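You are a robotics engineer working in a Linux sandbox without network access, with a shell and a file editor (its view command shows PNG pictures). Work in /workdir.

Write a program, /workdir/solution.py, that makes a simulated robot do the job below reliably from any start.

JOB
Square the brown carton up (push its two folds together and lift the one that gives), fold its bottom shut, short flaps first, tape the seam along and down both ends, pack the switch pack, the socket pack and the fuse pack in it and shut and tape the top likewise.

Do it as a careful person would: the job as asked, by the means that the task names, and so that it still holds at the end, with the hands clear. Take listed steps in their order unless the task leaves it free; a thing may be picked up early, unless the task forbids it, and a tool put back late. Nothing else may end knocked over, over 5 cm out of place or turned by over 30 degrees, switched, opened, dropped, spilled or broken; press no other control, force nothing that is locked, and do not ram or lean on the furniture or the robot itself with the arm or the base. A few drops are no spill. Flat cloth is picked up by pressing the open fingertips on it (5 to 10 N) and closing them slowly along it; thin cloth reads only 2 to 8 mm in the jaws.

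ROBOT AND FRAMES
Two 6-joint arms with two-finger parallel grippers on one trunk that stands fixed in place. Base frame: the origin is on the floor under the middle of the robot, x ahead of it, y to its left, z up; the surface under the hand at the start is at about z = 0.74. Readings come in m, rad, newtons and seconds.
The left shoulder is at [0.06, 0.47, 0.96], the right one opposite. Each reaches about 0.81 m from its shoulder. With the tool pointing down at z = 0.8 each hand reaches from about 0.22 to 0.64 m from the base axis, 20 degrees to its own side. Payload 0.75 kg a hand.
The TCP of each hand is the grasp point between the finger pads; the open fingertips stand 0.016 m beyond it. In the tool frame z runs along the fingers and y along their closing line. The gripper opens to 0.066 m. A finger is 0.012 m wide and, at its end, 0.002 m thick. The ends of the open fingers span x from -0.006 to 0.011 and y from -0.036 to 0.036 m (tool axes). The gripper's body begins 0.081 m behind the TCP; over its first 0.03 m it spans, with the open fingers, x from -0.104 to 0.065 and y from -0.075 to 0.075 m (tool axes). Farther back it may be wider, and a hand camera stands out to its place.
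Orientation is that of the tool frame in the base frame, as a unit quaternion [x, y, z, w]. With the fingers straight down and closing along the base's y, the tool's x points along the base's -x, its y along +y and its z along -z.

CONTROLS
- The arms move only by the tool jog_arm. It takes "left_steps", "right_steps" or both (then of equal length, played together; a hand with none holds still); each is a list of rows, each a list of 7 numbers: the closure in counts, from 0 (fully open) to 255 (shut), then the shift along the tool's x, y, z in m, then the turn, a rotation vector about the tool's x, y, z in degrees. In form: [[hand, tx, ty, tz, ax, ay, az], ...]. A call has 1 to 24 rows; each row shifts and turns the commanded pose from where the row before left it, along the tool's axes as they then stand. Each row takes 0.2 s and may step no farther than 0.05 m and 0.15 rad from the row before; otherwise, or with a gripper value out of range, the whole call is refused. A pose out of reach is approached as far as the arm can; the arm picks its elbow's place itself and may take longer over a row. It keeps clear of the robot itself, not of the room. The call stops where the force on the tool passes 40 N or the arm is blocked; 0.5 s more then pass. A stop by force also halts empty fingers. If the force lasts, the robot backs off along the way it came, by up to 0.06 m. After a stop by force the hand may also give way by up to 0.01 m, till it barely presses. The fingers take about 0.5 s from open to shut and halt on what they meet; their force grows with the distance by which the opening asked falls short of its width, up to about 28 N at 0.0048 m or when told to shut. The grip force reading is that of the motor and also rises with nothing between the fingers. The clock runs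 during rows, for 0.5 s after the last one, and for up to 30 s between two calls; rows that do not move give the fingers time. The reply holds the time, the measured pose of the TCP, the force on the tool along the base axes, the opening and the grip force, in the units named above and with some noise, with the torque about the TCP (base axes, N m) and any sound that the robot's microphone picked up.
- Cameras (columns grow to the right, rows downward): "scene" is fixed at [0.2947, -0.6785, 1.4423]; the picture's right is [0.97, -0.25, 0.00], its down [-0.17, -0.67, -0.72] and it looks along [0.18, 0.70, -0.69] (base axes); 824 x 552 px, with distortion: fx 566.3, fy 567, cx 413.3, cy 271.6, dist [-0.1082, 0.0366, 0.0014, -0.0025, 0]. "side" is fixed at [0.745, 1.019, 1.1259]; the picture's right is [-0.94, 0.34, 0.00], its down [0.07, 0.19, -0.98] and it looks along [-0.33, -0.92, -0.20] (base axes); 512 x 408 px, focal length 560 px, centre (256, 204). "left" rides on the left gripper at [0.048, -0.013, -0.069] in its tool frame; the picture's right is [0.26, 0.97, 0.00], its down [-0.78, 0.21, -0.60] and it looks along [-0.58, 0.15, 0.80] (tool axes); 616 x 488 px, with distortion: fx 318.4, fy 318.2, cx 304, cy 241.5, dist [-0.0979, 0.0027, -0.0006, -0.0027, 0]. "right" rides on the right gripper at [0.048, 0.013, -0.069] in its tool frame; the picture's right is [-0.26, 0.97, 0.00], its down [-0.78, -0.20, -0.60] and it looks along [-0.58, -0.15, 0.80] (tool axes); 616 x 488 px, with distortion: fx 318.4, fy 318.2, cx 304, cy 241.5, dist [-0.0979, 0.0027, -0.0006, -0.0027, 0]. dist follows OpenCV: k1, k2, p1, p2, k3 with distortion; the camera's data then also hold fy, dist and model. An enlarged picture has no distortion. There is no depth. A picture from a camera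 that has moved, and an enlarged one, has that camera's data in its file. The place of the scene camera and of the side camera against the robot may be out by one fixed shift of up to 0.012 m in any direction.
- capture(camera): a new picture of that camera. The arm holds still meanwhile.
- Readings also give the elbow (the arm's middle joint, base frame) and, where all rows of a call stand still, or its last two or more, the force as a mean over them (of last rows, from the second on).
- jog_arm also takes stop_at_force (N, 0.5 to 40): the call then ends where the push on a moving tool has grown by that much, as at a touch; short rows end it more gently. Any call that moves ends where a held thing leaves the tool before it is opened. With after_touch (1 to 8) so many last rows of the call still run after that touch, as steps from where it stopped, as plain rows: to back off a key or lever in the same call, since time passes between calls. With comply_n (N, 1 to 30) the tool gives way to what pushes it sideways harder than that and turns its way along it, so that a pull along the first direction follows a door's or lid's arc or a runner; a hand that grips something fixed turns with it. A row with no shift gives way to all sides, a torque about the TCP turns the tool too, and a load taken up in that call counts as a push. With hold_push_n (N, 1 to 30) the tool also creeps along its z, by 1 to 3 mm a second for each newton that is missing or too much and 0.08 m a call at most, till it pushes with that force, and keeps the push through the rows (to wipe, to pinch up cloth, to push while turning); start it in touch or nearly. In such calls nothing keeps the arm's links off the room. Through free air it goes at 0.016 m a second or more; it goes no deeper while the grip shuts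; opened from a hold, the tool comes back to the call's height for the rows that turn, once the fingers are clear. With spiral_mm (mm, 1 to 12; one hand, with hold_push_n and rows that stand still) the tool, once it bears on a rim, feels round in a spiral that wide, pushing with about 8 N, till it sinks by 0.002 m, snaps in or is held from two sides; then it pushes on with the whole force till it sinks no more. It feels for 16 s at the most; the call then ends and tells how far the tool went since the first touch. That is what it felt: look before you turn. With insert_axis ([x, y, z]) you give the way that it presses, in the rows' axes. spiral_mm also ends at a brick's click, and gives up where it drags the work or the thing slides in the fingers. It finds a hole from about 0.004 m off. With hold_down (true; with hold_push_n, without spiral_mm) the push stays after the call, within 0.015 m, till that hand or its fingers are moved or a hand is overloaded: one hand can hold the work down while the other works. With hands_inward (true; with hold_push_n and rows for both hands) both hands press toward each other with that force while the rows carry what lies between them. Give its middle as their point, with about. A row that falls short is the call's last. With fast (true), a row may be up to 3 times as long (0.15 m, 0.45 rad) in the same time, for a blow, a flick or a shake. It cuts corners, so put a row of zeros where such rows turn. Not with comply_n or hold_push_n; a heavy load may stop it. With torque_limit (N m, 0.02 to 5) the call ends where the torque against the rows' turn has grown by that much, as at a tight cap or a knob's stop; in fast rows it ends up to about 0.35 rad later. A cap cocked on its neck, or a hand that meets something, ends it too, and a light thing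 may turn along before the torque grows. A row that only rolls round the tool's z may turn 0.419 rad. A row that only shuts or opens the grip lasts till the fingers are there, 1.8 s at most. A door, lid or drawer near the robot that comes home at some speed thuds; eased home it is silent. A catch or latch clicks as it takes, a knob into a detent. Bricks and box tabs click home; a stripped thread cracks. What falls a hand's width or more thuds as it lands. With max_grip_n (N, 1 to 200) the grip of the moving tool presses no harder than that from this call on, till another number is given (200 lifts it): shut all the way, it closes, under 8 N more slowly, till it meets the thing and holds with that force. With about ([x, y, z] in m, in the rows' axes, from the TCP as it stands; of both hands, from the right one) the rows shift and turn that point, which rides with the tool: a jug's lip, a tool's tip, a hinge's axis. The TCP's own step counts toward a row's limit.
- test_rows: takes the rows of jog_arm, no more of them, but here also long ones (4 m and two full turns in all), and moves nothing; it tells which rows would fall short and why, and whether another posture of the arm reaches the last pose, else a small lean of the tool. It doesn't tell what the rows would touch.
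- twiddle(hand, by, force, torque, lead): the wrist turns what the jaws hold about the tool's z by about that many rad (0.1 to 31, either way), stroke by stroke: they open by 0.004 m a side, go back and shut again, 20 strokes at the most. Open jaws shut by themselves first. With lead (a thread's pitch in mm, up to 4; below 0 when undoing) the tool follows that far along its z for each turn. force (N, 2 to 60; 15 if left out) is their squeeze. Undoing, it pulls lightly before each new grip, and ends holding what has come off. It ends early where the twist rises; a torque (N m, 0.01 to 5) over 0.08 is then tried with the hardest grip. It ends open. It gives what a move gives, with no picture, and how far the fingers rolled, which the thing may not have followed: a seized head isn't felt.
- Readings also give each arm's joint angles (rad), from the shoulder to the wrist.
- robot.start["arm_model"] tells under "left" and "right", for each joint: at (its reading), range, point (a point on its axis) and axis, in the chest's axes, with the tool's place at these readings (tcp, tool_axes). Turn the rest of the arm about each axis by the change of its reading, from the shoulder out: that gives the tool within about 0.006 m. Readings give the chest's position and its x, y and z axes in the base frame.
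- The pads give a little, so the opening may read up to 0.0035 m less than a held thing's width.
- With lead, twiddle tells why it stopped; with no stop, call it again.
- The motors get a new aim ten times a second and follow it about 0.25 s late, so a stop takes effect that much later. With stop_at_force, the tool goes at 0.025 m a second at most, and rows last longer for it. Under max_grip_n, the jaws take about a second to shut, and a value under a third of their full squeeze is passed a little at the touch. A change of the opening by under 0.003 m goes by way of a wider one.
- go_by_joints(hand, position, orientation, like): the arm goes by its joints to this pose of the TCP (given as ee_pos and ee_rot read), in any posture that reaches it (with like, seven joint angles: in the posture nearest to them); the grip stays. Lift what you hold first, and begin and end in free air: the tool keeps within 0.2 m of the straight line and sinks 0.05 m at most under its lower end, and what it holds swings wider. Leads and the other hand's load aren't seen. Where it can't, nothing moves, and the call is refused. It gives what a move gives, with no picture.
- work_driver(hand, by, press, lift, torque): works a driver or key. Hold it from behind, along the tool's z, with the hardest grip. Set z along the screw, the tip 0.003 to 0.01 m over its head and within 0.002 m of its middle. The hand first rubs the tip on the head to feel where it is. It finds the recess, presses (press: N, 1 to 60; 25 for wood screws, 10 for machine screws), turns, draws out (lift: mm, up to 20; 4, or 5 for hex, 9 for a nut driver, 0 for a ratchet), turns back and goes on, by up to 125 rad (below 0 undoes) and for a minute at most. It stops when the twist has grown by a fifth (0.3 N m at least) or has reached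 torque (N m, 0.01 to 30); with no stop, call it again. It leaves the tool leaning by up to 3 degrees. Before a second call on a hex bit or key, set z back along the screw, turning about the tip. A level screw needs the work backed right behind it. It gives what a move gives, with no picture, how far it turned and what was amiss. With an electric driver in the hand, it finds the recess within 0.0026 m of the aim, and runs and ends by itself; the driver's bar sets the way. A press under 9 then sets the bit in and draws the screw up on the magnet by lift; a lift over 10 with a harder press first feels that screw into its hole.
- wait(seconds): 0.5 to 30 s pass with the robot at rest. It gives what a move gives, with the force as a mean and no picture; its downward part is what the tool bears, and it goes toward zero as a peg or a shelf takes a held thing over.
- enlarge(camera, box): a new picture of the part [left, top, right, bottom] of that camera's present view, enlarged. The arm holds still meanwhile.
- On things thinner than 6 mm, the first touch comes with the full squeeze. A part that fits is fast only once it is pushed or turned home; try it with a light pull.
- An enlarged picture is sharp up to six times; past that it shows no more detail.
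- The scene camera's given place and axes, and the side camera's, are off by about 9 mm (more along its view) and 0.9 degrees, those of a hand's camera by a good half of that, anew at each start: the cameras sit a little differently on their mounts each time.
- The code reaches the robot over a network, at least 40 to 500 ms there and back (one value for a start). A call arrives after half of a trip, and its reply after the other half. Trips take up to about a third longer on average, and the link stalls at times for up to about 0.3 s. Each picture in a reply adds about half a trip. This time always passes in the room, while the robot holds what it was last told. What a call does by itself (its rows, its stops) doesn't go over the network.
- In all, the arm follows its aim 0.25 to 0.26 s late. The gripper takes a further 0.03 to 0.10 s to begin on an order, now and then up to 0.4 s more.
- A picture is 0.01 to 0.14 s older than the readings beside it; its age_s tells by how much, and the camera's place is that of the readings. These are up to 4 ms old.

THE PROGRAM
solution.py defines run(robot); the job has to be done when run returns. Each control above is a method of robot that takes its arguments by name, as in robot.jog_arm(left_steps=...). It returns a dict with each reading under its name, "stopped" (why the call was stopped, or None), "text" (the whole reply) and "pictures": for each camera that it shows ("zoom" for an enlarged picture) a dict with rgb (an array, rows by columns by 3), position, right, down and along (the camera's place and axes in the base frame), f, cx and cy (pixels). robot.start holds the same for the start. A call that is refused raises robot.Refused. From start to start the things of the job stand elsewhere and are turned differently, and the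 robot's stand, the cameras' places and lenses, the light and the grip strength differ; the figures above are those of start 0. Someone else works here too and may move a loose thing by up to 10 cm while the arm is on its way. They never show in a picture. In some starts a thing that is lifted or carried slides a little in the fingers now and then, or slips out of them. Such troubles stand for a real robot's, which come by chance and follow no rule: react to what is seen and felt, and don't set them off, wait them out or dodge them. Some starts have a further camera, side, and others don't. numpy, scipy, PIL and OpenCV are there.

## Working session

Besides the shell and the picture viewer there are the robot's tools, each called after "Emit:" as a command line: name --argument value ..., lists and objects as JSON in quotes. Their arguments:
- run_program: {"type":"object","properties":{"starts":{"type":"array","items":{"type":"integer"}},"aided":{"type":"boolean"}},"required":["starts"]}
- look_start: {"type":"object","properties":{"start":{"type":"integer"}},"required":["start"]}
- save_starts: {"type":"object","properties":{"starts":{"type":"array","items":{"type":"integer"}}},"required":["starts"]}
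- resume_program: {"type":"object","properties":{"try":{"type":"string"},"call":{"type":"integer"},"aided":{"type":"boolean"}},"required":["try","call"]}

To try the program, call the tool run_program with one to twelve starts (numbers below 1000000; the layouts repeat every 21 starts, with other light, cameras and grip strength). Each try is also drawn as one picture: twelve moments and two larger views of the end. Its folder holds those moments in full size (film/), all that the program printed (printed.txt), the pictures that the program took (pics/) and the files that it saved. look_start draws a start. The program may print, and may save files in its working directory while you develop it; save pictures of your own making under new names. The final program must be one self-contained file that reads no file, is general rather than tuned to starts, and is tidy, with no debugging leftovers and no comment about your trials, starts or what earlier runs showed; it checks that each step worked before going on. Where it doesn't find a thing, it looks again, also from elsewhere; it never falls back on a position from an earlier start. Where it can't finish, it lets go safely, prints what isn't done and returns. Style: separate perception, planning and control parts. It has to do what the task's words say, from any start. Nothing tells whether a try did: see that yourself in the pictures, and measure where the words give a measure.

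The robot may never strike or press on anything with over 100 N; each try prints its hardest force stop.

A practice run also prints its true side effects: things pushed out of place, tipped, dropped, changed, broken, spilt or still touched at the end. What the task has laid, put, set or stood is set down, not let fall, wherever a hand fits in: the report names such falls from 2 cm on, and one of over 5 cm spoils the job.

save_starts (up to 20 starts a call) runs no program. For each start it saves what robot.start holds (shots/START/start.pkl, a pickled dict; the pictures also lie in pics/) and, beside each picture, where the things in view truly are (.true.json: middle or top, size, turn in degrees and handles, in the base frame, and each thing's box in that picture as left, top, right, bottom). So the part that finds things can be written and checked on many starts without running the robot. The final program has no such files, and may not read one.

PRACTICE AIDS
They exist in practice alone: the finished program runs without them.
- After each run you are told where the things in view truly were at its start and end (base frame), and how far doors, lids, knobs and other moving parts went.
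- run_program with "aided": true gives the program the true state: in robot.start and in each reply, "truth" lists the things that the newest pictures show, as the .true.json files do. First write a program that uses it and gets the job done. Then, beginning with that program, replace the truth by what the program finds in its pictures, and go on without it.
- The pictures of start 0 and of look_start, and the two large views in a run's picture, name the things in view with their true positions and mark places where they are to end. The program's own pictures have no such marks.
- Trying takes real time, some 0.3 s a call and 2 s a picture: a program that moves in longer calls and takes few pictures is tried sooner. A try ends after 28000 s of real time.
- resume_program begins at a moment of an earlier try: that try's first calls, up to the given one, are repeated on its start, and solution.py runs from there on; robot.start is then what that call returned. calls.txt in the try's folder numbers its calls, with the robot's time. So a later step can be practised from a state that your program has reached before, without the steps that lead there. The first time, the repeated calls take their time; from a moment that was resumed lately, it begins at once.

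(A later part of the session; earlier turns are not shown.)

Emit:
run_program --starts '[97,98,99,101,102,103,104,105,107,116,128,137]'

```text
start 97: the program ran to its end; ended at 1492 s after 571 calls; force stops 0; side effects: none; picture: runs/087_start97/film.png
truly, at the start (base frame, m): brown carton middle [0.315, -0.094, 0.742], turned -74.0 degrees; switch pack middle [0.381, 0.132, 0.757], turned 96.0 degrees; brown carton inside top [0.272, -0.107, 0.818], turned -74.0 degrees; socket pack middle [0.524, 0.126, 0.759], turned -124.0 degrees; fuse pack middle [0.595, -0.111, 0.757], turned -54.0 degrees; brown carton left top flap middle [0.387, -0.037, 0.748], turned to 0.0 degrees (shut 90.0, open 0.0); brown carton left wall middle [0.305, -0.061, 0.748], turned to 2.0 degrees (shut 90.0, open 0.0); brown carton front top flap middle [0.4, -0.07, 0.742], turned to 0.0 degrees (shut 90.0, open 0.0); brown carton back wall middle [0.356, -0.238, 0.751], turned to 178.0 degrees (shut 90.0, open 0.0); brown carton back bottom flap middle [0.27, -0.263, 0.751], turned to 0.0 degrees (shut 90.0, open 0.0); brown carton front bottom flap middle [0.229, -0.119, 0.742], turned to 0.0 degrees (shut 90.0, open 0.0); brown carton left bottom flap middle [0.223, -0.084, 0.748], turned to 0.0 degrees (shut 90.0, open 0.0); brown carton back top flap middle [0.441, -0.214, 0.751], turned to 0.0 degrees (shut 90.0, open 0.0); brown carton right wall middle [0.366, -0.272, 0.744], turned to 2.0 degrees (shut 90.0, open 0.0); brown carton right bottom flap middle [0.284, -0.296, 0.744], turned to -0.0 degrees (shut 90.0, open 0.0); brown carton right top flap middle [0.447, -0.249, 0.744], turned to -0.0 degrees (shut 90.0, open 0.0)
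truly, at the end (base frame, m): brown carton middle [0.416, -0.026, 0.792], turned -39.0 degrees; switch pack middle [0.407, -0.115, 0.764], turned 143.0 degrees; brown carton inside top [0.368, -0.086, 0.748], turned -39.0 degrees; socket pack middle [0.407, -0.116, 0.8], turned -38.0 degrees; fuse pack middle [0.324, -0.052, 0.764], turned 141.0 degrees; brown carton right top flap middle [0.428, -0.135, 0.839], turned to 89.8 degrees (shut 90.0, open 0.0); brown carton back top flap middle [0.349, -0.12, 0.843], turned to 90.0 degrees (shut 90.0, open 0.0); brown carton front top flap middle [0.393, -0.056, 0.843], turned to 90.1 degrees (shut 90.0, open 0.0); brown carton right wall middle [0.458, -0.157, 0.792], turned to 87.5 degrees (shut 90.0, open 0.0)
truly, parts that move: brown carton left top flap turns from 90 (shut) to 0 (open) degrees: 0 at the start, -103.5 to 100 on the way, 89.8 at the end; brown carton left wall turns from 90 (shut) to 0 (open) degrees: 2 at the start, 2 to 135 on the way, 87.5 at the end; brown carton front top flap turns from 90 (shut) to 0 (open) degrees: 0 at the start, -34.9 to 90.3 on the way, 90.1 at the end; brown carton back wall turns from 90 (shut) to 0 (open) degrees: 178 at the start, 45 to 178 on the way, 92.5 at the end; brown carton back bottom flap turns from 90 (shut) to 0 (open) degrees: 0 at the start, 0 to 90.4 on the way, 90 at the end; brown carton front bottom flap turns from 90 (shut) to 0 (open) degrees: 0 at the start, 0 to 90.4 on the way, 90 at the end; brown carton left bottom flap turns from 90 (shut) to 0 (open) degrees: 0 at the start, 0 to 150.1 on the way, 89.7 at the end; brown carton back top flap turns from 90 (shut) to 0 (open) degrees: 0 at the start, -32 to 90.3 on the way, 90 at the end

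start 98: the program ran to its end; ended at 496 s after 222 calls; force stops 0; side effects: none; picture: runs/087_start98/film.png
truly, at the start (base frame, m): brown carton middle [0.422, -0.093, 0.742], turned -86.0 degrees; switch pack middle [0.364, 0.114, 0.757], turned -40.0 degrees; brown carton inside top [0.378, -0.096, 0.818], turned -86.0 degrees; socket pack middle [0.512, 0.14, 0.759], turned 134.0 degrees; fuse pack middle [0.654, 0.108, 0.757], turned -80.0 degrees; brown carton back bottom flap middle [0.344, -0.249, 0.751], turned to 0.0 degrees (shut 90.0, open 0.0); brown carton back wall middle [0.433, -0.243, 0.751], turned to 178.0 degrees (shut 90.0, open 0.0); brown carton right bottom flap middle [0.351, -0.284, 0.744], turned to -0.0 degrees (shut 90.0, open 0.0); brown carton right wall middle [0.436, -0.278, 0.744], turned to 2.0 degrees (shut 90.0, open 0.0); brown carton front bottom flap middle [0.334, -0.1, 0.742], turned to 0.0 degrees (shut 90.0, open 0.0); brown carton left bottom flap middle [0.335, -0.064, 0.748], turned to 0.0 degrees (shut 90.0, open 0.0); brown carton left wall middle [0.42, -0.058, 0.748], turned to 2.0 degrees (shut 90.0, open 0.0); brown carton back top flap middle [0.522, -0.236, 0.751], turned to 0.0 degrees (shut 90.0, open 0.0); brown carton right top flap middle [0.52, -0.272, 0.744], turned to -0.0 degrees (shut 90.0, open 0.0); brown carton front top flap middle [0.511, -0.087, 0.742], turned to 0.0 degrees (shut 90.0, open 0.0); brown carton left top flap middle [0.505, -0.052, 0.748], turned to 0.0 degrees (shut 90.0, open 0.0)
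truly, at the end (base frame, m): brown carton middle [0.33, -0.139, 0.866], turned -33.0 degrees; switch pack middle [0.341, 0.168, 0.757], turned -122.0 degrees; brown carton inside top [0.372, -0.075, 0.911], turned -33.0 degrees; socket pack middle [0.512, 0.14, 0.759], turned 134.0 degrees; fuse pack middle [0.58, 0.184, 0.757], turned -50.0 degrees
truly, parts that move: brown carton back bottom flap turns from 90 (shut) to 0 (open) degrees: 0 at the start, -1.6 to 90.3 on the way, 90.2 at the end; brown carton back wall turns from 90 (shut) to 0 (open) degrees: 178 at the start, 45 to 178 on the way, 91.5 at the end; brown carton right bottom flap turns from 90 (shut) to 0 (open) degrees: -0 at the start, -0 to 149.3 on the way, 89.9 at the end; brown carton right wall turns from 90 (shut) to 0 (open) degrees: 2 at the start, 2 to 135 on the way, 88.5 at the end; brown carton front bottom flap turns from 90 (shut) to 0 (open) degrees: 0 at the start, -1.5 to 90.3 on the way, 90.2 at the end; brown carton left bottom flap turns from 90 (shut) to 0 (open) degrees: 0 at the start, 0 to 150.2 on the way, 90.2 at the end; brown carton left wall turns from 90 (shut) to 0 (open) degrees: 2 at the start, 2 to 135 on the way, 88.5 at the end; brown carton back top flap turns from 90 (shut) to 0 (open) degrees: 0 at the start, -2.6 to 3.3 on the way, -0.3 at the end
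Stopped: the tape gun cannot be picked up. Not done: tape the bottom; stand the carton on its bottom; open the top flaps wide; pack the switch pack; pack the socket pack; pack the fuse pack; fold the top shut; tape the top.

start 99: the program ran to its end; ended at 1158 s after 515 calls; force stops 0; side effects: none; picture: runs/087_start99/film.png
truly, at the start (base frame, m): brown carton middle [0.373, -0.151, 0.742], turned -87.0 degrees; switch pack middle [0.343, 0.049, 0.757], turned -156.0 degrees; brown carton inside top [0.328, -0.153, 0.818], turned -87.0 degrees; socket pack middle [0.6, 0.036, 0.759], turned 21.0 degrees; fuse pack middle [0.458, 0.089, 0.757], turned -103.0 degrees; brown carton left bottom flap middle [0.286, -0.12, 0.748], turned to 0.0 degrees (shut 90.0, open 0.0); brown carton front bottom flap middle [0.284, -0.156, 0.742], turned to 0.0 degrees (shut 90.0, open 0.0); brown carton left wall middle [0.371, -0.116, 0.748], turned to 2.0 degrees (shut 90.0, open 0.0); brown carton back bottom flap middle [0.293, -0.305, 0.751], turned to 0.0 degrees (shut 90.0, open 0.0); brown carton left top flap middle [0.456, -0.111, 0.748], turned to 0.0 degrees (shut 90.0, open 0.0); brown carton back wall middle [0.382, -0.3, 0.751], turned to 178.0 degrees (shut 90.0, open 0.0); brown carton front top flap middle [0.462, -0.145, 0.742], turned to 0.0 degrees (shut 90.0, open 0.0); brown carton right bottom flap middle [0.299, -0.34, 0.744], turned to -0.0 degrees (shut 90.0, open 0.0); brown carton right wall middle [0.384, -0.336, 0.744], turned to 2.0 degrees (shut 90.0, open 0.0); brown carton back top flap middle [0.47, -0.295, 0.751], turned to 0.0 degrees (shut 90.0, open 0.0); brown carton right top flap middle [0.469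, -0.33, 0.744], turned to -0.0 degrees (shut 90.0, open 0.0)
truly, at the end (base frame, m): brown carton middle [0.43, -0.029, 0.792], turned -40.0 degrees; switch pack middle [0.418, -0.119, 0.764], turned -41.0 degrees; brown carton inside top [0.38, -0.088, 0.748], turned -40.0 degrees; socket pack middle [0.42, -0.118, 0.8], turned -41.0 degrees; fuse pack middle [0.336, -0.049, 0.764], turned -41.0 degrees
truly, parts that move: brown carton left bottom flap turns from 90 (shut) to 0 (open) degrees: 0 at the start, 0 to 150.3 on the way, 89.7 at the end; brown carton front bottom flap turns from 90 (shut) to 0 (open) degrees: 0 at the start, -1.5 to 90.3 on the way, 90 at the end; brown carton left wall turns from 90 (shut) to 0 (open) degrees: 2 at the start, 2 to 135 on the way, 88.3 at the end; brown carton back bottom flap turns from 90 (shut) to 0 (open) degrees: 0 at the start, -1.5 to 90.3 on the way, 90 at the end; brown carton left top flap turns from 90 (shut) to 0 (open) degrees: 0 at the start, -103.3 to 97 on the way, 89.9 at the end; brown carton back wall turns from 90 (shut) to 0 (open) degrees: 178 at the start, 45 to 178 on the way, 91.7 at the end; brown carton front top flap turns from 90 (shut) to 0 (open) degrees: 0 at the start, -31 to 90.3 on the way, 90.2 at the end; brown carton right bottom flap turns from 90 (shut) to 0 (open) degrees: -0 at the start, -0 to 150.5 on the way, 89.7 at the end

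start 101: the program ran to its end; ended at 1184 s after 508 calls; force stops 0; side effects: none; picture: runs/087_start101/film.png
truly, at the start (base frame, m): brown carton middle [0.357, -0.008, 0.742], turned -79.0 degrees; switch pack middle [0.311, 0.213, 0.757], turned -65.0 degrees; brown carton inside top [0.313, -0.017, 0.818], turned -79.0 degrees; socket pack middle [0.501, 0.269, 0.759], turned 165.0 degrees; fuse pack middle [0.559, 0.078, 0.757], turned -102.0 degrees; brown carton back wall middle [0.386, -0.155, 0.751], turned to 178.0 degrees (shut 90.0, open 0.0); brown carton back bottom flap middle [0.299, -0.172, 0.751], turned to 0.0 degrees (shut 90.0, open 0.0); brown carton front bottom flap middle [0.27, -0.025, 0.742], turned to 0.0 degrees (shut 90.0, open 0.0); brown carton back top flap middle [0.473, -0.138, 0.751], turned to 0.0 degrees (shut 90.0, open 0.0); brown carton left wall middle [0.35, 0.026, 0.748], turned to 2.0 degrees (shut 90.0, open 0.0); brown carton left bottom flap middle [0.267, 0.01, 0.748], turned to 0.0 degrees (shut 90.0, open 0.0); brown carton front top flap middle [0.444, 0.009, 0.742], turned to 0.0 degrees (shut 90.0, open 0.0); brown carton left top flap middle [0.433, 0.043, 0.748], turned to 0.0 degrees (shut 90.0, open 0.0); red tape gun middle [0.425, -0.323, 0.769], turned 2.0 degrees; carton leaflet middle [0.75, 0.027, 0.873], turned -90.0 degrees
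truly, at the end (base frame, m): brown carton middle [0.432, 0.0, 0.792], turned -36.0 degrees; switch pack middle [0.423, -0.089, 0.764], turned -37.0 degrees; brown carton inside top [0.387, -0.062, 0.748], turned -36.0 degrees; socket pack middle [0.425, -0.092, 0.8], turned 143.0 degrees; fuse pack middle [0.338, -0.031, 0.764], turned -36.0 degrees; red tape gun middle [0.431, -0.326, 0.769], turned 3.0 degrees
truly, parts that move: brown carton back wall turns from 90 (shut) to 0 (open) degrees: 178 at the start, 45 to 178 on the way, 90.4 at the end; brown carton back bottom flap turns from 90 (shut) to 0 (open) degrees: 0 at the start, -0.6 to 90.4 on the way, 90 at the end; brown carton front bottom flap turns from 90 (shut) to 0 (open) degrees: 0 at the start, -1.9 to 90.4 on the way, 90 at the end; brown carton back top flap turns from 90 (shut) to 0 (open) degrees: 0 at the start, -32.3 to 90.3 on the way, 90 at the end; brown carton left wall turns from 90 (shut) to 0 (open) degrees: 2 at the start, 2 to 135 on the way, 89.6 at the end; brown carton left bottom flap turns from 90 (shut) to 0 (open) degrees: 0 at the start, 0 to 148.5 on the way, 89.7 at the end; brown carton front top flap turns from 90 (shut) to 0 (open) degrees: 0 at the start, -31.2 to 90.3 on the way, 90.2 at the end; brown carton left top flap turns from 90 (shut) to 0 (open) degrees: 0 at the start, -102.2 to 97.2 on the way, 89.9 at the end

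start 102: the program ran to its end; ended at 1196 s after 514 calls; force stops 0; side effects: none; picture: runs/087_start102/film.png
truly, at the start (base frame, m): brown carton middle [0.402, -0.021, 0.742], turned -75.0 degrees; switch pack middle [0.4, 0.191, 0.757], turned 82.0 degrees; brown carton inside top [0.359, -0.032, 0.818], turned -75.0 degrees; socket pack middle [0.656, 0.198, 0.759], turned 28.0 degrees; fuse pack middle [0.544, 0.171, 0.757], turned -80.0 degrees; brown carton front bottom flap middle [0.316, -0.043, 0.742], turned to 0.0 degrees (shut 90.0, open 0.0); brown carton left bottom flap middle [0.311, -0.008, 0.748], turned to 0.0 degrees (shut 90.0, open 0.0); brown carton back bottom flap middle [0.354, -0.188, 0.751], turned to 0.0 degrees (shut 90.0, open 0.0); brown carton left wall middle [0.393, 0.013, 0.748], turned to 2.0 degrees (shut 90.0, open 0.0); brown carton right bottom flap middle [0.366, -0.221, 0.744], turned to -0.0 degrees (shut 90.0, open 0.0); brown carton back wall middle [0.44, -0.166, 0.751], turned to 178.0 degrees (shut 90.0, open 0.0); brown carton left top flap middle [0.475, 0.035, 0.748], turned to 0.0 degrees (shut 90.0, open 0.0); brown carton right wall middle [0.448, -0.2, 0.744], turned to 2.0 degrees (shut 90.0, open 0.0); brown carton front top flap middle [0.488, 0.002, 0.742], turned to 0.0 degrees (shut 90.0, open 0.0); brown carton back top flap middle [0.526, -0.143, 0.751], turned to 0.0 degrees (shut 90.0, open 0.0); brown carton right top flap middle [0.531, -0.178, 0.744], turned to -0.0 degrees (shut 90.0, open 0.0)
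truly, at the end (base frame, m): brown carton middle [0.432, -0.022, 0.792], turned -40.0 degrees; switch pack middle [0.417, -0.115, 0.764], turned 140.0 degrees; brown carton inside top [0.383, -0.082, 0.748], turned -40.0 degrees; socket pack middle [0.418, -0.114, 0.8], turned -39.0 degrees; fuse pack middle [0.342, -0.046, 0.764], turned -38.0 degrees
truly, parts that move: brown carton front bottom flap turns from 90 (shut) to 0 (open) degrees: 0 at the start, 0 to 90.3 on the way, 90 at the end; brown carton left bottom flap turns from 90 (shut) to 0 (open) degrees: 0 at the start, 0 to 150.2 on the way, 89.7 at the end; brown carton back bottom flap turns from 90 (shut) to 0 (open) degrees: 0 at the start, 0 to 90.3 on the way, 90 at the end; brown carton left wall turns from 90 (shut) to 0 (open) degrees: 2 at the start, 2 to 135 on the way, 88.1 at the end; brown carton right bottom flap turns from 90 (shut) to 0 (open) degrees: -0 at the start, -0 to 146.8 on the way, 89.7 at the end; brown carton back wall turns from 90 (shut) to 0 (open) degrees: 178 at the start, 45 to 178 on the way, 91.9 at the end; brown carton left top flap turns from 90 (shut) to 0 (open) degrees: 0 at the start, -103.9 to 96.8 on the way, 89.9 at the end; brown carton right wall turns from 90 (shut) to 0 (open) degrees: 2 at the start, 2 to 135 on the way, 88.1 at the end

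start 103: the program ran to its end; ended at 1275 s after 514 calls; force stops 0; side effects: none; picture: runs/087_start103/film.png
truly, at the start (base frame, m): brown carton middle [0.363, -0.089, 0.742], turned -87.0 degrees; switch pack middle [0.452, 0.158, 0.757], turned -175.0 degrees; brown carton inside top [0.318, -0.091, 0.818], turned -87.0 degrees; socket pack middle [0.611, 0.132, 0.759], turned 118.0 degrees; fuse pack middle [0.63, -0.096, 0.757], turned 72.0 degrees; brown carton back bottom flap middle [0.282, -0.243, 0.751], turned to 0.0 degrees (shut 90.0, open 0.0); brown carton left wall middle [0.361, -0.054, 0.748], turned to 2.0 degrees (shut 90.0, open 0.0); brown carton back wall middle [0.371, -0.239, 0.751], turned to 178.0 degrees (shut 90.0, open 0.0); brown carton left bottom flap middle [0.276, -0.058, 0.748], turned to 0.0 degrees (shut 90.0, open 0.0); brown carton front bottom flap middle [0.274, -0.094, 0.742], turned to 0.0 degrees (shut 90.0, open 0.0); brown carton right bottom flap middle [0.288, -0.278, 0.744], turned to -0.0 degrees (shut 90.0, open 0.0); brown carton left top flap middle [0.446, -0.049, 0.748], turned to 0.0 degrees (shut 90.0, open 0.0); brown carton right wall middle [0.373, -0.274, 0.744], turned to 2.0 degrees (shut 90.0, open 0.0); brown carton back top flap middle [0.46, -0.234, 0.751], turned to 0.0 degrees (shut 90.0, open 0.0); brown carton right top flap middle [0.458, -0.269, 0.744], turned to -0.0 degrees (shut 90.0, open 0.0); brown carton front top flap middle [0.451, -0.084, 0.742], turned to 0.0 degrees (shut 90.0, open 0.0)
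truly, at the end (base frame, m): brown carton middle [0.433, -0.032, 0.792], turned -40.0 degrees; switch pack middle [0.423, -0.122, 0.764], turned 139.0 degrees; brown carton inside top [0.383, -0.091, 0.748], turned -40.0 degrees; socket pack middle [0.424, -0.125, 0.8], turned 141.0 degrees; fuse pack middle [0.339, -0.051, 0.764], turned 139.0 degrees; brown carton right top flap middle [0.441, -0.141, 0.839], turned to 89.9 degrees (shut 90.0, open 0.0); brown carton back top flap middle [0.363, -0.124, 0.843], turned to 90.0 degrees (shut 90.0, open 0.0); brown carton front top flap middle [0.408, -0.061, 0.843], turned to 90.2 degrees (shut 90.0, open 0.0); brown carton right wall middle [0.471, -0.165, 0.792], turned to 87.6 degrees (shut 90.0, open 0.0)
truly, parts that move: brown carton back bottom flap turns from 90 (shut) to 0 (open) degrees: 0 at the start, -1.5 to 90.4 on the way, 90 at the end; brown carton left wall turns from 90 (shut) to 0 (open) degrees: 2 at the start, 2 to 135 on the way, 87.6 at the end; brown carton back wall turns from 90 (shut) to 0 (open) degrees: 178 at the start, 45 to 178 on the way, 92.4 at the end; brown carton left bottom flap turns from 90 (shut) to 0 (open) degrees: 0 at the start, 0 to 149.9 on the way, 89.7 at the end; brown carton front bottom flap turns from 90 (shut) to 0 (open) degrees: 0 at the start, -1.5 to 90.4 on the way, 90 at the end; brown carton right bottom flap turns from 90 (shut) to 0 (open) degrees: -0 at the start, -0 to 150.7 on the way, 89.7 at the end; brown carton left top flap turns from 90 (shut) to 0 (open) degrees: 0 at the start, -103 to 98.3 on the way, 89.8 at the end; brown carton right wall turns from 90 (shut) to 0 (open) degrees: 2 at the start, 2 to 135 on the way, 87.6 at the end

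start 104: the program ran to its end; ended at 1260 s after 544 calls; force stops 0; side effects: none; picture: runs/087_start104/film.png
truly, at the start (base frame, m): brown carton middle [0.455, -0.156, 0.742], turned -71.0 degrees; switch pack middle [0.344, 0.049, 0.757], turned 164.0 degrees; brown carton inside top [0.413, -0.17, 0.818], turned -71.0 degrees; socket pack middle [0.495, 0.086, 0.759], turned 5.0 degrees; fuse pack middle [0.639, -0.091, 0.757], turned -73.0 degrees; brown carton back bottom flap middle [0.418, -0.327, 0.751], turned to 0.0 degrees (shut 90.0, open 0.0); brown carton back wall middle [0.503, -0.298, 0.751], turned to 178.0 degrees (shut 90.0, open 0.0); brown carton right bottom flap middle [0.433, -0.359, 0.744], turned to -0.0 degrees (shut 90.0, open 0.0); brown carton right wall middle [0.514, -0.332, 0.744], turned to 2.0 degrees (shut 90.0, open 0.0); brown carton front bottom flap middle [0.371, -0.184, 0.742], turned to 0.0 degrees (shut 90.0, open 0.0); brown carton back top flap middle [0.587, -0.27, 0.751], turned to 0.0 degrees (shut 90.0, open 0.0); brown carton left bottom flap middle [0.363, -0.15, 0.748], turned to 0.0 degrees (shut 90.0, open 0.0); brown carton right top flap middle [0.594, -0.305, 0.744], turned to -0.0 degrees (shut 90.0, open 0.0); brown carton left wall middle [0.444, -0.123, 0.748], turned to 2.0 degrees (shut 90.0, open 0.0); brown carton front top flap middle [0.539, -0.128, 0.742], turned to 0.0 degrees (shut 90.0, open 0.0); brown carton left top flap middle [0.524, -0.096, 0.748], turned to 0.0 degrees (shut 90.0, open 0.0)
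truly, at the end (base frame, m): brown carton middle [0.426, -0.033, 0.792], turned -40.0 degrees; switch pack middle [0.413, -0.123, 0.764], turned -39.0 degrees; brown carton inside top [0.376, -0.092, 0.748], turned -40.0 degrees; socket pack middle [0.415, -0.126, 0.8], turned -39.0 degrees; fuse pack middle [0.33, -0.053, 0.764], turned 139.0 degrees
truly, parts that move: brown carton back bottom flap turns from 90 (shut) to 0 (open) degrees: 0 at the start, -1 to 90.4 on the way, 90 at the end; brown carton back wall turns from 90 (shut) to 0 (open) degrees: 178 at the start, 45 to 178 on the way, 91.7 at the end; brown carton right bottom flap turns from 90 (shut) to 0 (open) degrees: -0 at the start, -0 to 151.1 on the way, 89.7 at the end; brown carton right wall turns from 90 (shut) to 0 (open) degrees: 2 at the start, 2 to 135 on the way, 88.3 at the end; brown carton front bottom flap turns from 90 (shut) to 0 (open) degrees: 0 at the start, -0.8 to 90.4 on the way, 90 at the end; brown carton back top flap turns from 90 (shut) to 0 (open) degrees: 0 at the start, -31.8 to 90.3 on the way, 90 at the end; brown carton left bottom flap turns from 90 (shut) to 0 (open) degrees: 0 at the start, 0 to 150 on the way, 89.7 at the end; brown carton right top flap turns from 90 (shut) to 0 (open) degrees: -0 at the start, -101.5 to 104.3 on the way, 89.9 at the end

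start 105: the program ran to its end; ended at 1129 s after 515 calls; force stops 0; side effects: none; picture: runs/087_start105/film.png
truly, at the start (base frame, m): brown carton middle [0.276, -0.046, 0.742], turned -81.0 degrees; switch pack middle [0.319, 0.161, 0.757], turned 91.0 degrees; brown carton inside top [0.232, -0.053, 0.818], turned -81.0 degrees; socket pack middle [0.468, 0.131, 0.759], turned -50.0 degrees; fuse pack middle [0.557, -0.043, 0.757], turned 97.0 degrees; brown carton back top flap middle [0.387, -0.18, 0.751], turned to 0.0 degrees (shut 90.0, open 0.0); brown carton back wall middle [0.3, -0.194, 0.751], turned to 178.0 degrees (shut 90.0, open 0.0); brown carton front top flap middle [0.364, -0.032, 0.742], turned to 0.0 degrees (shut 90.0, open 0.0); brown carton right top flap middle [0.389, -0.215, 0.744], turned to -0.0 degrees (shut 90.0, open 0.0); brown carton left top flap middle [0.354, 0.002, 0.748], turned to 0.0 degrees (shut 90.0, open 0.0); brown carton right wall middle [0.305, -0.229, 0.744], turned to 2.0 degrees (shut 90.0, open 0.0); brown carton left wall middle [0.27, -0.011, 0.748], turned to 2.0 degrees (shut 90.0, open 0.0); brown carton back bottom flap middle [0.212, -0.208, 0.751], turned to 0.0 degrees (shut 90.0, open 0.0); brown carton front bottom flap middle [0.188, -0.06, 0.742], turned to 0.0 degrees (shut 90.0, open 0.0); brown carton right bottom flap middle [0.221, -0.242, 0.744], turned to -0.0 degrees (shut 90.0, open 0.0); brown carton left bottom flap middle [0.186, -0.025, 0.748], turned to 0.0 degrees (shut 90.0, open 0.0)
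truly, at the end (base frame, m): brown carton middle [0.429, -0.023, 0.792], turned -38.0 degrees; switch pack middle [0.419, -0.114, 0.764], turned 142.0 degrees; brown carton inside top [0.381, -0.084, 0.748], turned -38.0 degrees; socket pack middle [0.418, -0.114, 0.8], turned -37.0 degrees; fuse pack middle [0.337, -0.05, 0.764], turned 143.0 degrees
truly, parts that move: brown carton back top flap turns from 90 (shut) to 0 (open) degrees: 0 at the start, -33.9 to 90.3 on the way, 90 at the end; brown carton back wall turns from 90 (shut) to 0 (open) degrees: 178 at the start, 45 to 178 on the way, 91.7 at the end; brown carton front top flap turns from 90 (shut) to 0 (open) degrees: 0 at the start, -32.6 to 90.3 on the way, 90.2 at the end; brown carton right top flap turns from 90 (shut) to 0 (open) degrees: -0 at the start, -104.8 to 104.3 on the way, 89.9 at the end; brown carton left top flap turns from 90 (shut) to 0 (open) degrees: 0 at the start, -102.9 to 97.7 on the way, 89.9 at the end; brown carton right wall turns from 90 (shut) to 0 (open) degrees: 2 at the start, 2 to 135 on the way, 88.3 at the end; brown carton left wall turns from 90 (shut) to 0 (open) degrees: 2 at the start, 2 to 135 on the way, 88.3 at the end; brown carton back bottom flap turns from 90 (shut) to 0 (open) degrees: 0 at the start, -1.2 to 90.3 on the way, 90 at the end

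start 107: the program ran to its end; ended at 1164 s after 517 calls; force stops 0; side effects: none; picture: runs/087_start107/film.png
truly, at the start (base frame, m): brown carton middle [0.447, -0.16, 0.742], turned -66.0 degrees; switch pack middle [0.461, 0.164, 0.757], turned -152.0 degrees; brown carton inside top [0.406, -0.178, 0.818], turned -66.0 degrees; socket pack middle [0.637, 0.156, 0.759], turned -32.0 degrees; fuse pack middle [0.525, 0.036, 0.757], turned 87.0 degrees; brown carton left bottom flap middle [0.355, -0.162, 0.748], turned to 0.0 degrees (shut 90.0, open 0.0); brown carton front bottom flap middle [0.366, -0.196, 0.742], turned to 0.0 degrees (shut 90.0, open 0.0); brown carton left wall middle [0.433, -0.128, 0.748], turned to 2.0 degrees (shut 90.0, open 0.0); brown carton back bottom flap middle [0.427, -0.333, 0.751], turned to 0.0 degrees (shut 90.0, open 0.0); brown carton left top flap middle [0.51, -0.093, 0.748], turned to 0.0 degrees (shut 90.0, open 0.0); brown carton front top flap middle [0.528, -0.124, 0.742], turned to 0.0 degrees (shut 90.0, open 0.0); brown carton back wall middle [0.508, -0.297, 0.751], turned to 178.0 degrees (shut 90.0, open 0.0); brown carton right bottom flap middle [0.445, -0.363, 0.744], turned to -0.0 degrees (shut 90.0, open 0.0); brown carton right wall middle [0.522, -0.329, 0.744], turned to 2.0 degrees (shut 90.0, open 0.0); brown carton back top flap middle [0.589, -0.261, 0.751], turned to 0.0 degrees (shut 90.0, open 0.0)
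truly, at the end (base frame, m): brown carton middle [0.483, -0.029, 0.792], turned -39.0 degrees; switch pack middle [0.475, -0.115, 0.764], turned -40.0 degrees; brown carton inside top [0.435, -0.089, 0.748], turned -39.0 degrees; socket pack middle [0.472, -0.115, 0.8], turned -40.0 degrees; fuse pack middle [0.389, -0.053, 0.764], turned 141.0 degrees; brown carton back top flap middle [0.41, -0.119, 0.843], turned to 90.1 degrees (shut 90.0, open 0.0); brown carton right top flap middle [0.492, -0.135, 0.839], turned to 89.9 degrees (shut 90.0, open 0.0)
truly, parts that move: brown carton left bottom flap turns from 90 (shut) to 0 (open) degrees: 0 at the start, 0 to 148.8 on the way, 89.7 at the end; brown carton front bottom flap turns from 90 (shut) to 0 (open) degrees: 0 at the start, -3.5 to 90.4 on the way, 90 at the end; brown carton left wall turns from 90 (shut) to 0 (open) degrees: 2 at the start, 2 to 135 on the way, 90.2 at the end; brown carton back bottom flap turns from 90 (shut) to 0 (open) degrees: 0 at the start, -4 to 90.4 on the way, 90 at the end; brown carton left top flap turns from 90 (shut) to 0 (open) degrees: 0 at the start, -103.5 to 96.1 on the way, 89.8 at the end; brown carton front top flap turns from 90 (shut) to 0 (open) degrees: 0 at the start, -31.9 to 90.3 on the way, 90.2 at the end; brown carton back wall turns from 90 (shut) to 0 (open) degrees: 178 at the start, 45 to 178 on the way, 89.8 at the end; brown carton right bottom flap turns from 90 (shut) to 0 (open) degrees: -0 at the start, -0 to 151.5 on the way, 89.7 at the end

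start 116: the program ran to its end; ended at 1179 s after 512 calls; force stops 0; side effects: none; picture: runs/087_start116/film.png
truly, at the start (base frame, m): brown carton middle [0.431, -0.031, 0.742], turned -110.0 degrees; switch pack middle [0.415, 0.175, 0.757], turned -99.0 degrees; brown carton inside top [0.389, -0.016, 0.818], turned -110.0 degrees; socket pack middle [0.676, 0.199, 0.759], turned 5.0 degrees; fuse pack middle [0.656, 0.091, 0.757], turned -177.0 degrees; brown carton back bottom flap middle [0.297, -0.142, 0.751], turned to 0.0 degrees (shut 90.0, open 0.0); brown carton back wall middle [0.381, -0.172, 0.751], turned to 178.0 degrees (shut 90.0, open 0.0); brown carton front bottom flap middle [0.348, -0.001, 0.742], turned to 0.0 degrees (shut 90.0, open 0.0); brown carton left bottom flap middle [0.363, 0.031, 0.748], turned to 0.0 degrees (shut 90.0, open 0.0); brown carton right bottom flap middle [0.289, -0.177, 0.744], turned to -0.0 degrees (shut 90.0, open 0.0); brown carton left wall middle [0.443, 0.002, 0.748], turned to 2.0 degrees (shut 90.0, open 0.0); brown carton right wall middle [0.369, -0.206, 0.744], turned to 2.0 degrees (shut 90.0, open 0.0); brown carton back top flap middle [0.464, -0.202, 0.751], turned to 0.0 degrees (shut 90.0, open 0.0); brown carton front top flap middle [0.515, -0.061, 0.742], turned to 0.0 degrees (shut 90.0, open 0.0); brown carton left top flap middle [0.523, -0.027, 0.748], turned to 0.0 degrees (shut 90.0, open 0.0); brown carton right top flap middle [0.449, -0.234, 0.744], turned to -0.0 degrees (shut 90.0, open 0.0)
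truly, at the end (base frame, m): brown carton middle [0.418, -0.024, 0.792], turned -39.0 degrees; switch pack middle [0.405, -0.12, 0.764], turned -38.0 degrees; brown carton inside top [0.369, -0.083, 0.748], turned -39.0 degrees; socket pack middle [0.404, -0.113, 0.8], turned -39.0 degrees; fuse pack middle [0.325, -0.046, 0.764], turned 140.0 degrees
truly, parts that move: brown carton back bottom flap turns from 90 (shut) to 0 (open) degrees: 0 at the start, -1.7 to 90.4 on the way, 90 at the end; brown carton back wall turns from 90 (shut) to 0 (open) degrees: 178 at the start, 45 to 178 on the way, 92.3 at the end; brown carton front bottom flap turns from 90 (shut) to 0 (open) degrees: 0 at the start, -1.5 to 90.3 on the way, 90 at the end; brown carton left bottom flap turns from 90 (shut) to 0 (open) degrees: 0 at the start, 0 to 150.3 on the way, 89.7 at the end; brown carton right bottom flap turns from 90 (shut) to 0 (open) degrees: -0 at the start, -0 to 151.1 on the way, 89.7 at the end; brown carton left wall turns from 90 (shut) to 0 (open) degrees: 2 at the start, 2 to 135 on the way, 87.7 at the end; brown carton right wall turns from 90 (shut) to 0 (open) degrees: 2 at the start, 2 to 135 on the way, 87.7 at the end; brown carton back top flap turns from 90 (shut) to 0 (open) degrees: 0 at the start, -29 to 90.3 on the way, 90.1 at the end

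start 128: the program ran to its end; ended at 1302 s after 538 calls; force stops 0; side effects: none; picture: runs/087_start128/film.png
truly, at the start (base frame, m): switch pack middle [0.461, 0.164, 0.757], turned -152.0 degrees; brown carton inside top [0.406, -0.178, 0.818], turned -66.0 degrees; socket pack middle [0.637, 0.156, 0.759], turned -32.0 degrees; fuse pack middle [0.525, 0.036, 0.757], turned 87.0 degrees; brown carton left bottom flap middle [0.355, -0.162, 0.748], turned to 0.0 degrees (shut 90.0, open 0.0); brown carton front bottom flap middle [0.366, -0.196, 0.742], turned to 0.0 degrees (shut 90.0, open 0.0); brown carton left wall middle [0.433, -0.128, 0.748], turned to 2.0 degrees (shut 90.0, open 0.0); brown carton back bottom flap middle [0.427, -0.333, 0.751], turned to 0.0 degrees (shut 90.0, open 0.0); brown carton left top flap middle [0.51, -0.093, 0.748], turned to 0.0 degrees (shut 90.0, open 0.0); brown carton back wall middle [0.508, -0.296, 0.751], turned to 178.0 degrees (shut 90.0, open 0.0); brown carton front top flap middle [0.528, -0.123, 0.742], turned to 0.0 degrees (shut 90.0, open 0.0); brown carton right bottom flap middle [0.445, -0.363, 0.744], turned to -0.0 degrees (shut 90.0, open 0.0); brown carton right wall middle [0.522, -0.329, 0.744], turned to 2.0 degrees (shut 90.0, open 0.0); brown carton back top flap middle [0.589, -0.26, 0.751], turned to 0.0 degrees (shut 90.0, open 0.0); brown carton right top flap middle [0.6, -0.294, 0.744], turned to -0.0 degrees (shut 90.0, open 0.0)
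truly, at the end (base frame, m): brown carton middle [0.482, -0.032, 0.792], turned -40.0 degrees; switch pack middle [0.472, -0.121, 0.764], turned -40.0 degrees; brown carton inside top [0.432, -0.09, 0.748], turned -40.0 degrees; socket pack middle [0.474, -0.122, 0.8], turned -41.0 degrees; fuse pack middle [0.39, -0.054, 0.764], turned 140.0 degrees; brown carton right top flap middle [0.489, -0.139, 0.839], turned to 89.9 degrees (shut 90.0, open 0.0); brown carton back top flap middle [0.409, -0.121, 0.843], turned to 90.0 degrees (shut 90.0, open 0.0)
truly, parts that move: brown carton left bottom flap turns from 90 (shut) to 0 (open) degrees: 0 at the start, 0 to 148.6 on the way, 89.7 at the end; brown carton front bottom flap turns from 90 (shut) to 0 (open) degrees: 0 at the start, -5.3 to 90.4 on the way, 90 at the end; brown carton left wall turns from 90 (shut) to 0 (open) degrees: 2 at the start, 2 to 135 on the way, 89 at the end; brown carton back bottom flap turns from 90 (shut) to 0 (open) degrees: 0 at the start, -5.2 to 90.4 on the way, 90 at the end; brown carton left top flap turns from 90 (shut) to 0 (open) degrees: 0 at the start, -100.5 to 95.9 on the way, 89.8 at the end; brown carton back wall turns from 90 (shut) to 0 (open) degrees: 178 at the start, 45 to 178 on the way, 91 at the end; brown carton front top flap turns from 90 (shut) to 0 (open) degrees: 0 at the start, -35 to 90.3 on the way, 90.2 at the end; brown carton right bottom flap turns from 90 (shut) to 0 (open) degrees: -0 at the start, -0 to 151.2 on the way, 89.7 at the end

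start 137: the program ran to its end; ended at 1073 s after 455 calls; force stops 0; side effects: none; picture: runs/087_start137/film.png
truly, at the start (base frame, m): brown carton middle [0.431, -0.031, 0.742], turned -110.0 degrees; switch pack middle [0.415, 0.174, 0.757], turned -99.0 degrees; brown carton inside top [0.389, -0.016, 0.818], turned -110.0 degrees; socket pack middle [0.676, 0.199, 0.759], turned 5.0 degrees; fuse pack middle [0.656, 0.091, 0.757], turned -177.0 degrees; brown carton back bottom flap middle [0.297, -0.143, 0.751], turned to 0.0 degrees (shut 90.0, open 0.0); brown carton back wall middle [0.381, -0.172, 0.751], turned to 178.0 degrees (shut 90.0, open 0.0); brown carton front bottom flap middle [0.348, -0.001, 0.742], turned to 0.0 degrees (shut 90.0, open 0.0); brown carton right bottom flap middle [0.289, -0.177, 0.744], turned to -0.0 degrees (shut 90.0, open 0.0); brown carton left bottom flap middle [0.363, 0.03, 0.748], turned to 0.0 degrees (shut 90.0, open 0.0); brown carton right wall middle [0.369, -0.206, 0.744], turned to 2.0 degrees (shut 90.0, open 0.0); brown carton left wall middle [0.443, 0.002, 0.748], turned to 2.0 degrees (shut 90.0, open 0.0); brown carton back top flap middle [0.464, -0.202, 0.751], turned to 0.0 degrees (shut 90.0, open 0.0); brown carton right top flap middle [0.449, -0.234, 0.744], turned to -0.0 degrees (shut 90.0, open 0.0); brown carton front top flap middle [0.515, -0.061, 0.742], turned to 0.0 degrees (shut 90.0, open 0.0); brown carton left top flap middle [0.523, -0.027, 0.748], turned to 0.0 degrees (shut 90.0, open 0.0)
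truly, at the end (base frame, m): brown carton middle [0.503, 0.027, 0.792], turned -45.0 degrees; switch pack middle [0.482, -0.06, 0.764], turned 135.0 degrees; brown carton inside top [0.448, -0.027, 0.748], turned -45.0 degrees; socket pack middle [0.482, -0.059, 0.8], turned -45.0 degrees; fuse pack middle [0.405, 0.017, 0.764], turned 135.0 degrees; brown carton back top flap middle [0.417, -0.062, 0.867], turned to 51.2 degrees (shut 90.0, open 0.0); brown carton right top flap middle [0.5, -0.081, 0.841], turned to 87.9 degrees (shut 90.0, open 0.0)
truly, parts that move: brown carton back bottom flap turns from 90 (shut) to 0 (open) degrees: 0 at the start, -2.3 to 90.4 on the way, 90 at the end; brown carton back wall turns from 90 (shut) to 0 (open) degrees: 178 at the start, 52.4 to 178 on the way, 91.1 at the end; brown carton front bottom flap turns from 90 (shut) to 0 (open) degrees: 0 at the start, -2.1 to 90.4 on the way, 90 at the end; brown carton right bottom flap turns from 90 (shut) to 0 (open) degrees: -0 at the start, -0 to 151.4 on the way, 89.7 at the end; brown carton left bottom flap turns from 90 (shut) to 0 (open) degrees: 0 at the start, 0 to 144.1 on the way, 89.7 at the end; brown carton right wall turns from 90 (shut) to 0 (open) degrees: 2 at the start, 2 to 127.6 on the way, 88.9 at the end; brown carton left wall turns from 90 (shut) to 0 (open) degrees: 2 at the start, 2 to 127.6 on the way, 88.9 at the end; brown carton back top flap turns from 90 (shut) to 0 (open) degrees: 0 at the start, -31.3 to 90.3 on the way, 51.2 at the end
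Stopped: the hands cannot carry the carton. Not done: tape the top.
```

```bash
cd /workdir; cmp solution.py /tmp/final_b.py && echo same; cat runs/087_start98/printed.txt; echo ----; cat runs/087_start137/printed.txt; ls runs/087_start98 runs/087_start98/pics | tail -40; tail -30 runs/087_start98/calls.txt
```

```text
same
Stopped: the tape gun cannot be picked up. Not done: tape the bottom; stand the carton on its bottom; open the top flaps wide; pack the switch pack; pack the socket pack; pack the fuse pack; fold the top shut; tape the top.
----
Stopped: the hands cannot carry the carton. Not done: tape the top.
044_right.json
044_right.png
047_right.json
047_right.png
049_right.json
049_right.png
055_right.json
055_right.png
067_left.json
067_left.png
077_left.json
077_left.png
087_left.json
087_left.png
115_left.json
115_left.png
116_right.json
116_right.png
136_left.json
136_left.png
137_right.json
137_right.png
157_left.json
157_left.png
158_right.json
158_right.png
177_left.json
177_left.png
178_right.json
178_right.png
180_right.json
180_right.png
194_left.json
194_left.png
196_left.json
196_left.png
257_right.json
257_right.png
259_right.json
259_right.png
193 432.9 s jog_arm
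194 433.8 s go_by_joints
195 435.9 s jog_arm
196 437.3 s jog_arm
197 438.9 s jog_arm
198 441.2 s jog_arm
199 443.6 s jog_arm
200 444.9 s jog_arm
201 445.9 s jog_arm
202 447.0 s jog_arm
203 448.0 s jog_arm
204 449.0 s jog_arm
205 450.0 s jog_arm
206 451.1 s jog_arm
207 453.7 s jog_arm
208 455.4 s jog_arm
209 460.0 s jog_arm
210 463.4 s jog_arm
211 466.5 s jog_arm
212 471.9 s jog_arm
213 477.6 s jog_arm
214 479.0 s jog_arm
215 481.1 s jog_arm
216 482.2 s jog_arm
217 485.8 s jog_arm
218 485.9 s capture
219 489.4 s jog_arm
220 489.5 s capture
221 491.4 s jog_arm
222 495.5 s jog_arm
```

View /workdir/runs/087_start98/film.png

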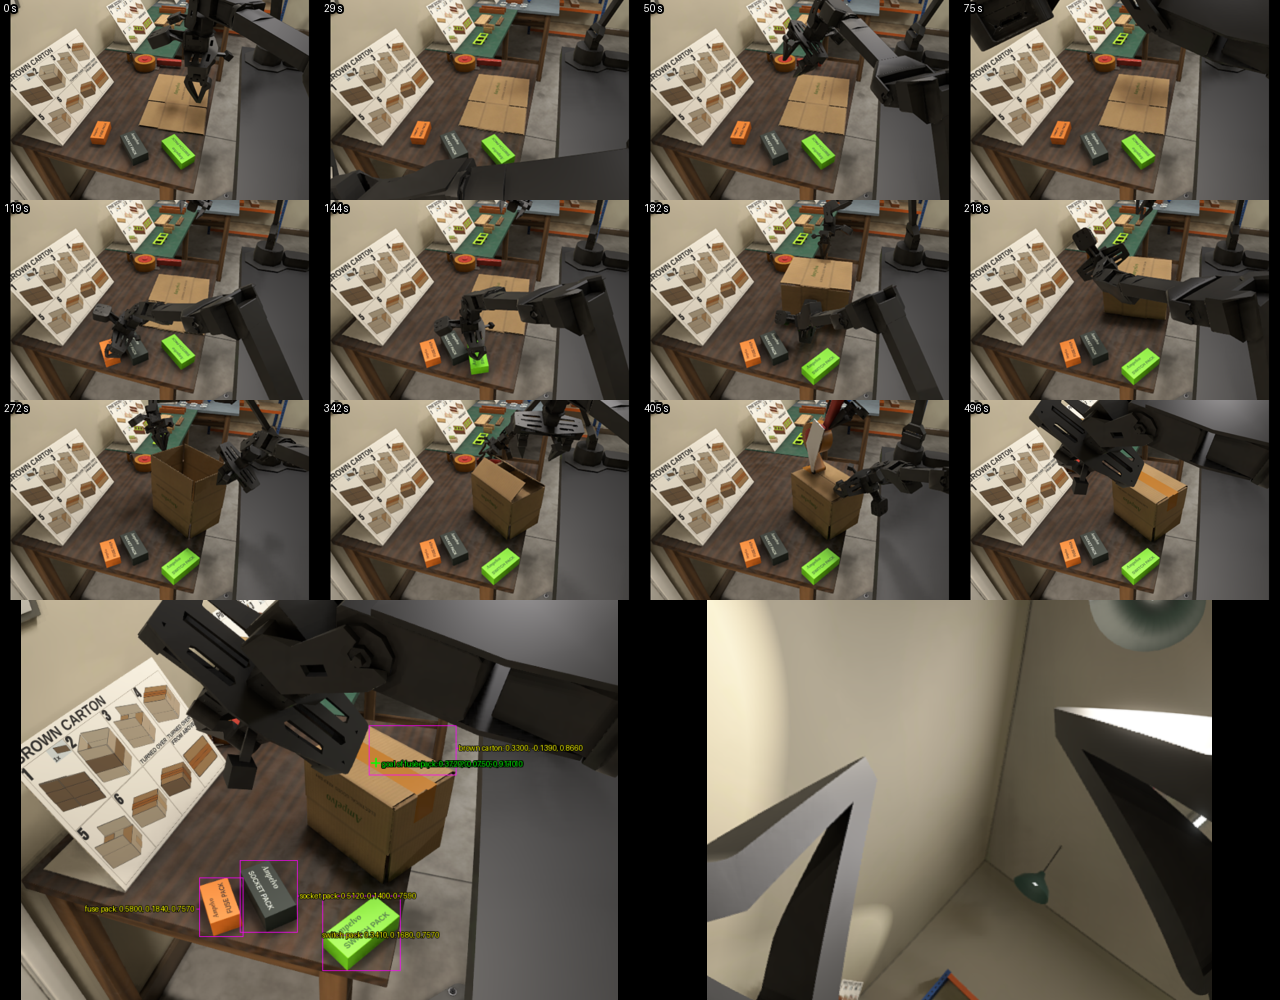

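```bash
cd /workdir; grep -n "cannot be picked up\|cannot carry\|^def \|^class " solution.py | sed -n 1,260p; ls src
```

```text
18:class Failure(Exception):
22:class Slip(Failure):
26:class Snag(Failure):
37:def vec(*values):
41:def unit(v):
46:def cos(degrees):
50:def sin(degrees):
54:def wrap(degrees, period=360):
58:def heading(degrees):
62:def from_rotvec(v):
66:def to_rotvec(matrix):
70:def turn(axis, degrees):
74:def axis_turns(axis, radians):
86:def frame(z, y):
93:def pointing(*slants):
98:def interpolate(poses, step=0.02, angle=0.1):
114:class Box:
156:class Drum(Box):
176:def block(name, low, high):
209:def other(hand):
213:class Arm:
305:def joint_margin(q):
326:class Carton:
403:class Pack:
445:class Gun:
464:class Grip:
486:class Scene:
518:class Control:
649:class Plan:
659:class Planner:
834:class Mover:
926:def outline(half):
931:def laid(points, places):
937:def alike(places, place):
941:def gap(points, boxes):
945:def pack_gap(pack, boxes):
949:def stretch(points, shoulder):
954:def is_inside(carton, pack):
958:def is_near(thing, place, distance, angle):
962:def nearer_hand(arms, point):
968:def with_corner(carton, corner, slid=0.0):
974:def work_place(scene):
984:def packing_place(work):
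990:def work_zone(work):
995:def squaring_zone(flat):
1002:def strongest_squeeze(places, shoulder):
1009:def squaring_place(scene, shoulder):
1037:def pack_places(scene, pack, zone, work, shoulder):
1066:def sliding_plans(thing, goal, spot, size):
1079:def shoving_plans(arm, flat, goal):
1093:def squaring_plans(arm, carton):
1127:def turning_plans(arm, carton, goal, roll):
1168:def flap_plans(arm, carton, long, goal):
1202:def pressing_plans(arm, carton):
1223:def tucking_plans(arm, carton):
1247:def pack_grips(pack):
1256:def pack_slots(scene, pack):
1271:def picking_plans(pack, grip):
1279:def placing_plan(carton, slot, grip):
1296:def gun_plans(gun):
1306:def tipped(gun):
1312:def tipping_plans(gun):
1341:def taping_pose(carton, grip, along, height, pitch):
1346:def taping_plan(carton, grip, stages=tuple(TAPING)):
1350:def holding_plans(arm, carton, astride):
1377:def unbroken(sounds):
1382:class Roller:
1486:def camera_pose(picture):
1490:def given_mount(reading, hand):
1497:class View:
1556:def match_views(views):
1587:def softened(misses, scale, weights=1.0):
1592:class Calibration:
1652:def tones(rgb):
1658:def between(values, low, high, soft):
1675:def colour_map(view, colour, card):
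1697:class Plane:
1731:class Outline:
1784:def match_edges(view, solids, others, points, directions, reach):
1815:def edge_evidence(box, solids, others, views):
1822:def fit_edges(make, values, spread, views, others, reaches, spacing=0.008, further=None):
1865:def leaflet_box(points):
1881:class Eyes:
2143:def stage(plans, index, shift=0):
2148:class Job:
2387:        raise Failure("the hands cannot carry the carton")
2655:        raise Failure("the tape gun cannot be picked up")
2736:def run(robot):
mk.sh
p1_geometry.py
p2_things.py
p3_control.py
p4_planning.py
p5_moves.py
p6_views.py
p7_fitting.py
p8_eyes.py
p9_job.py
```

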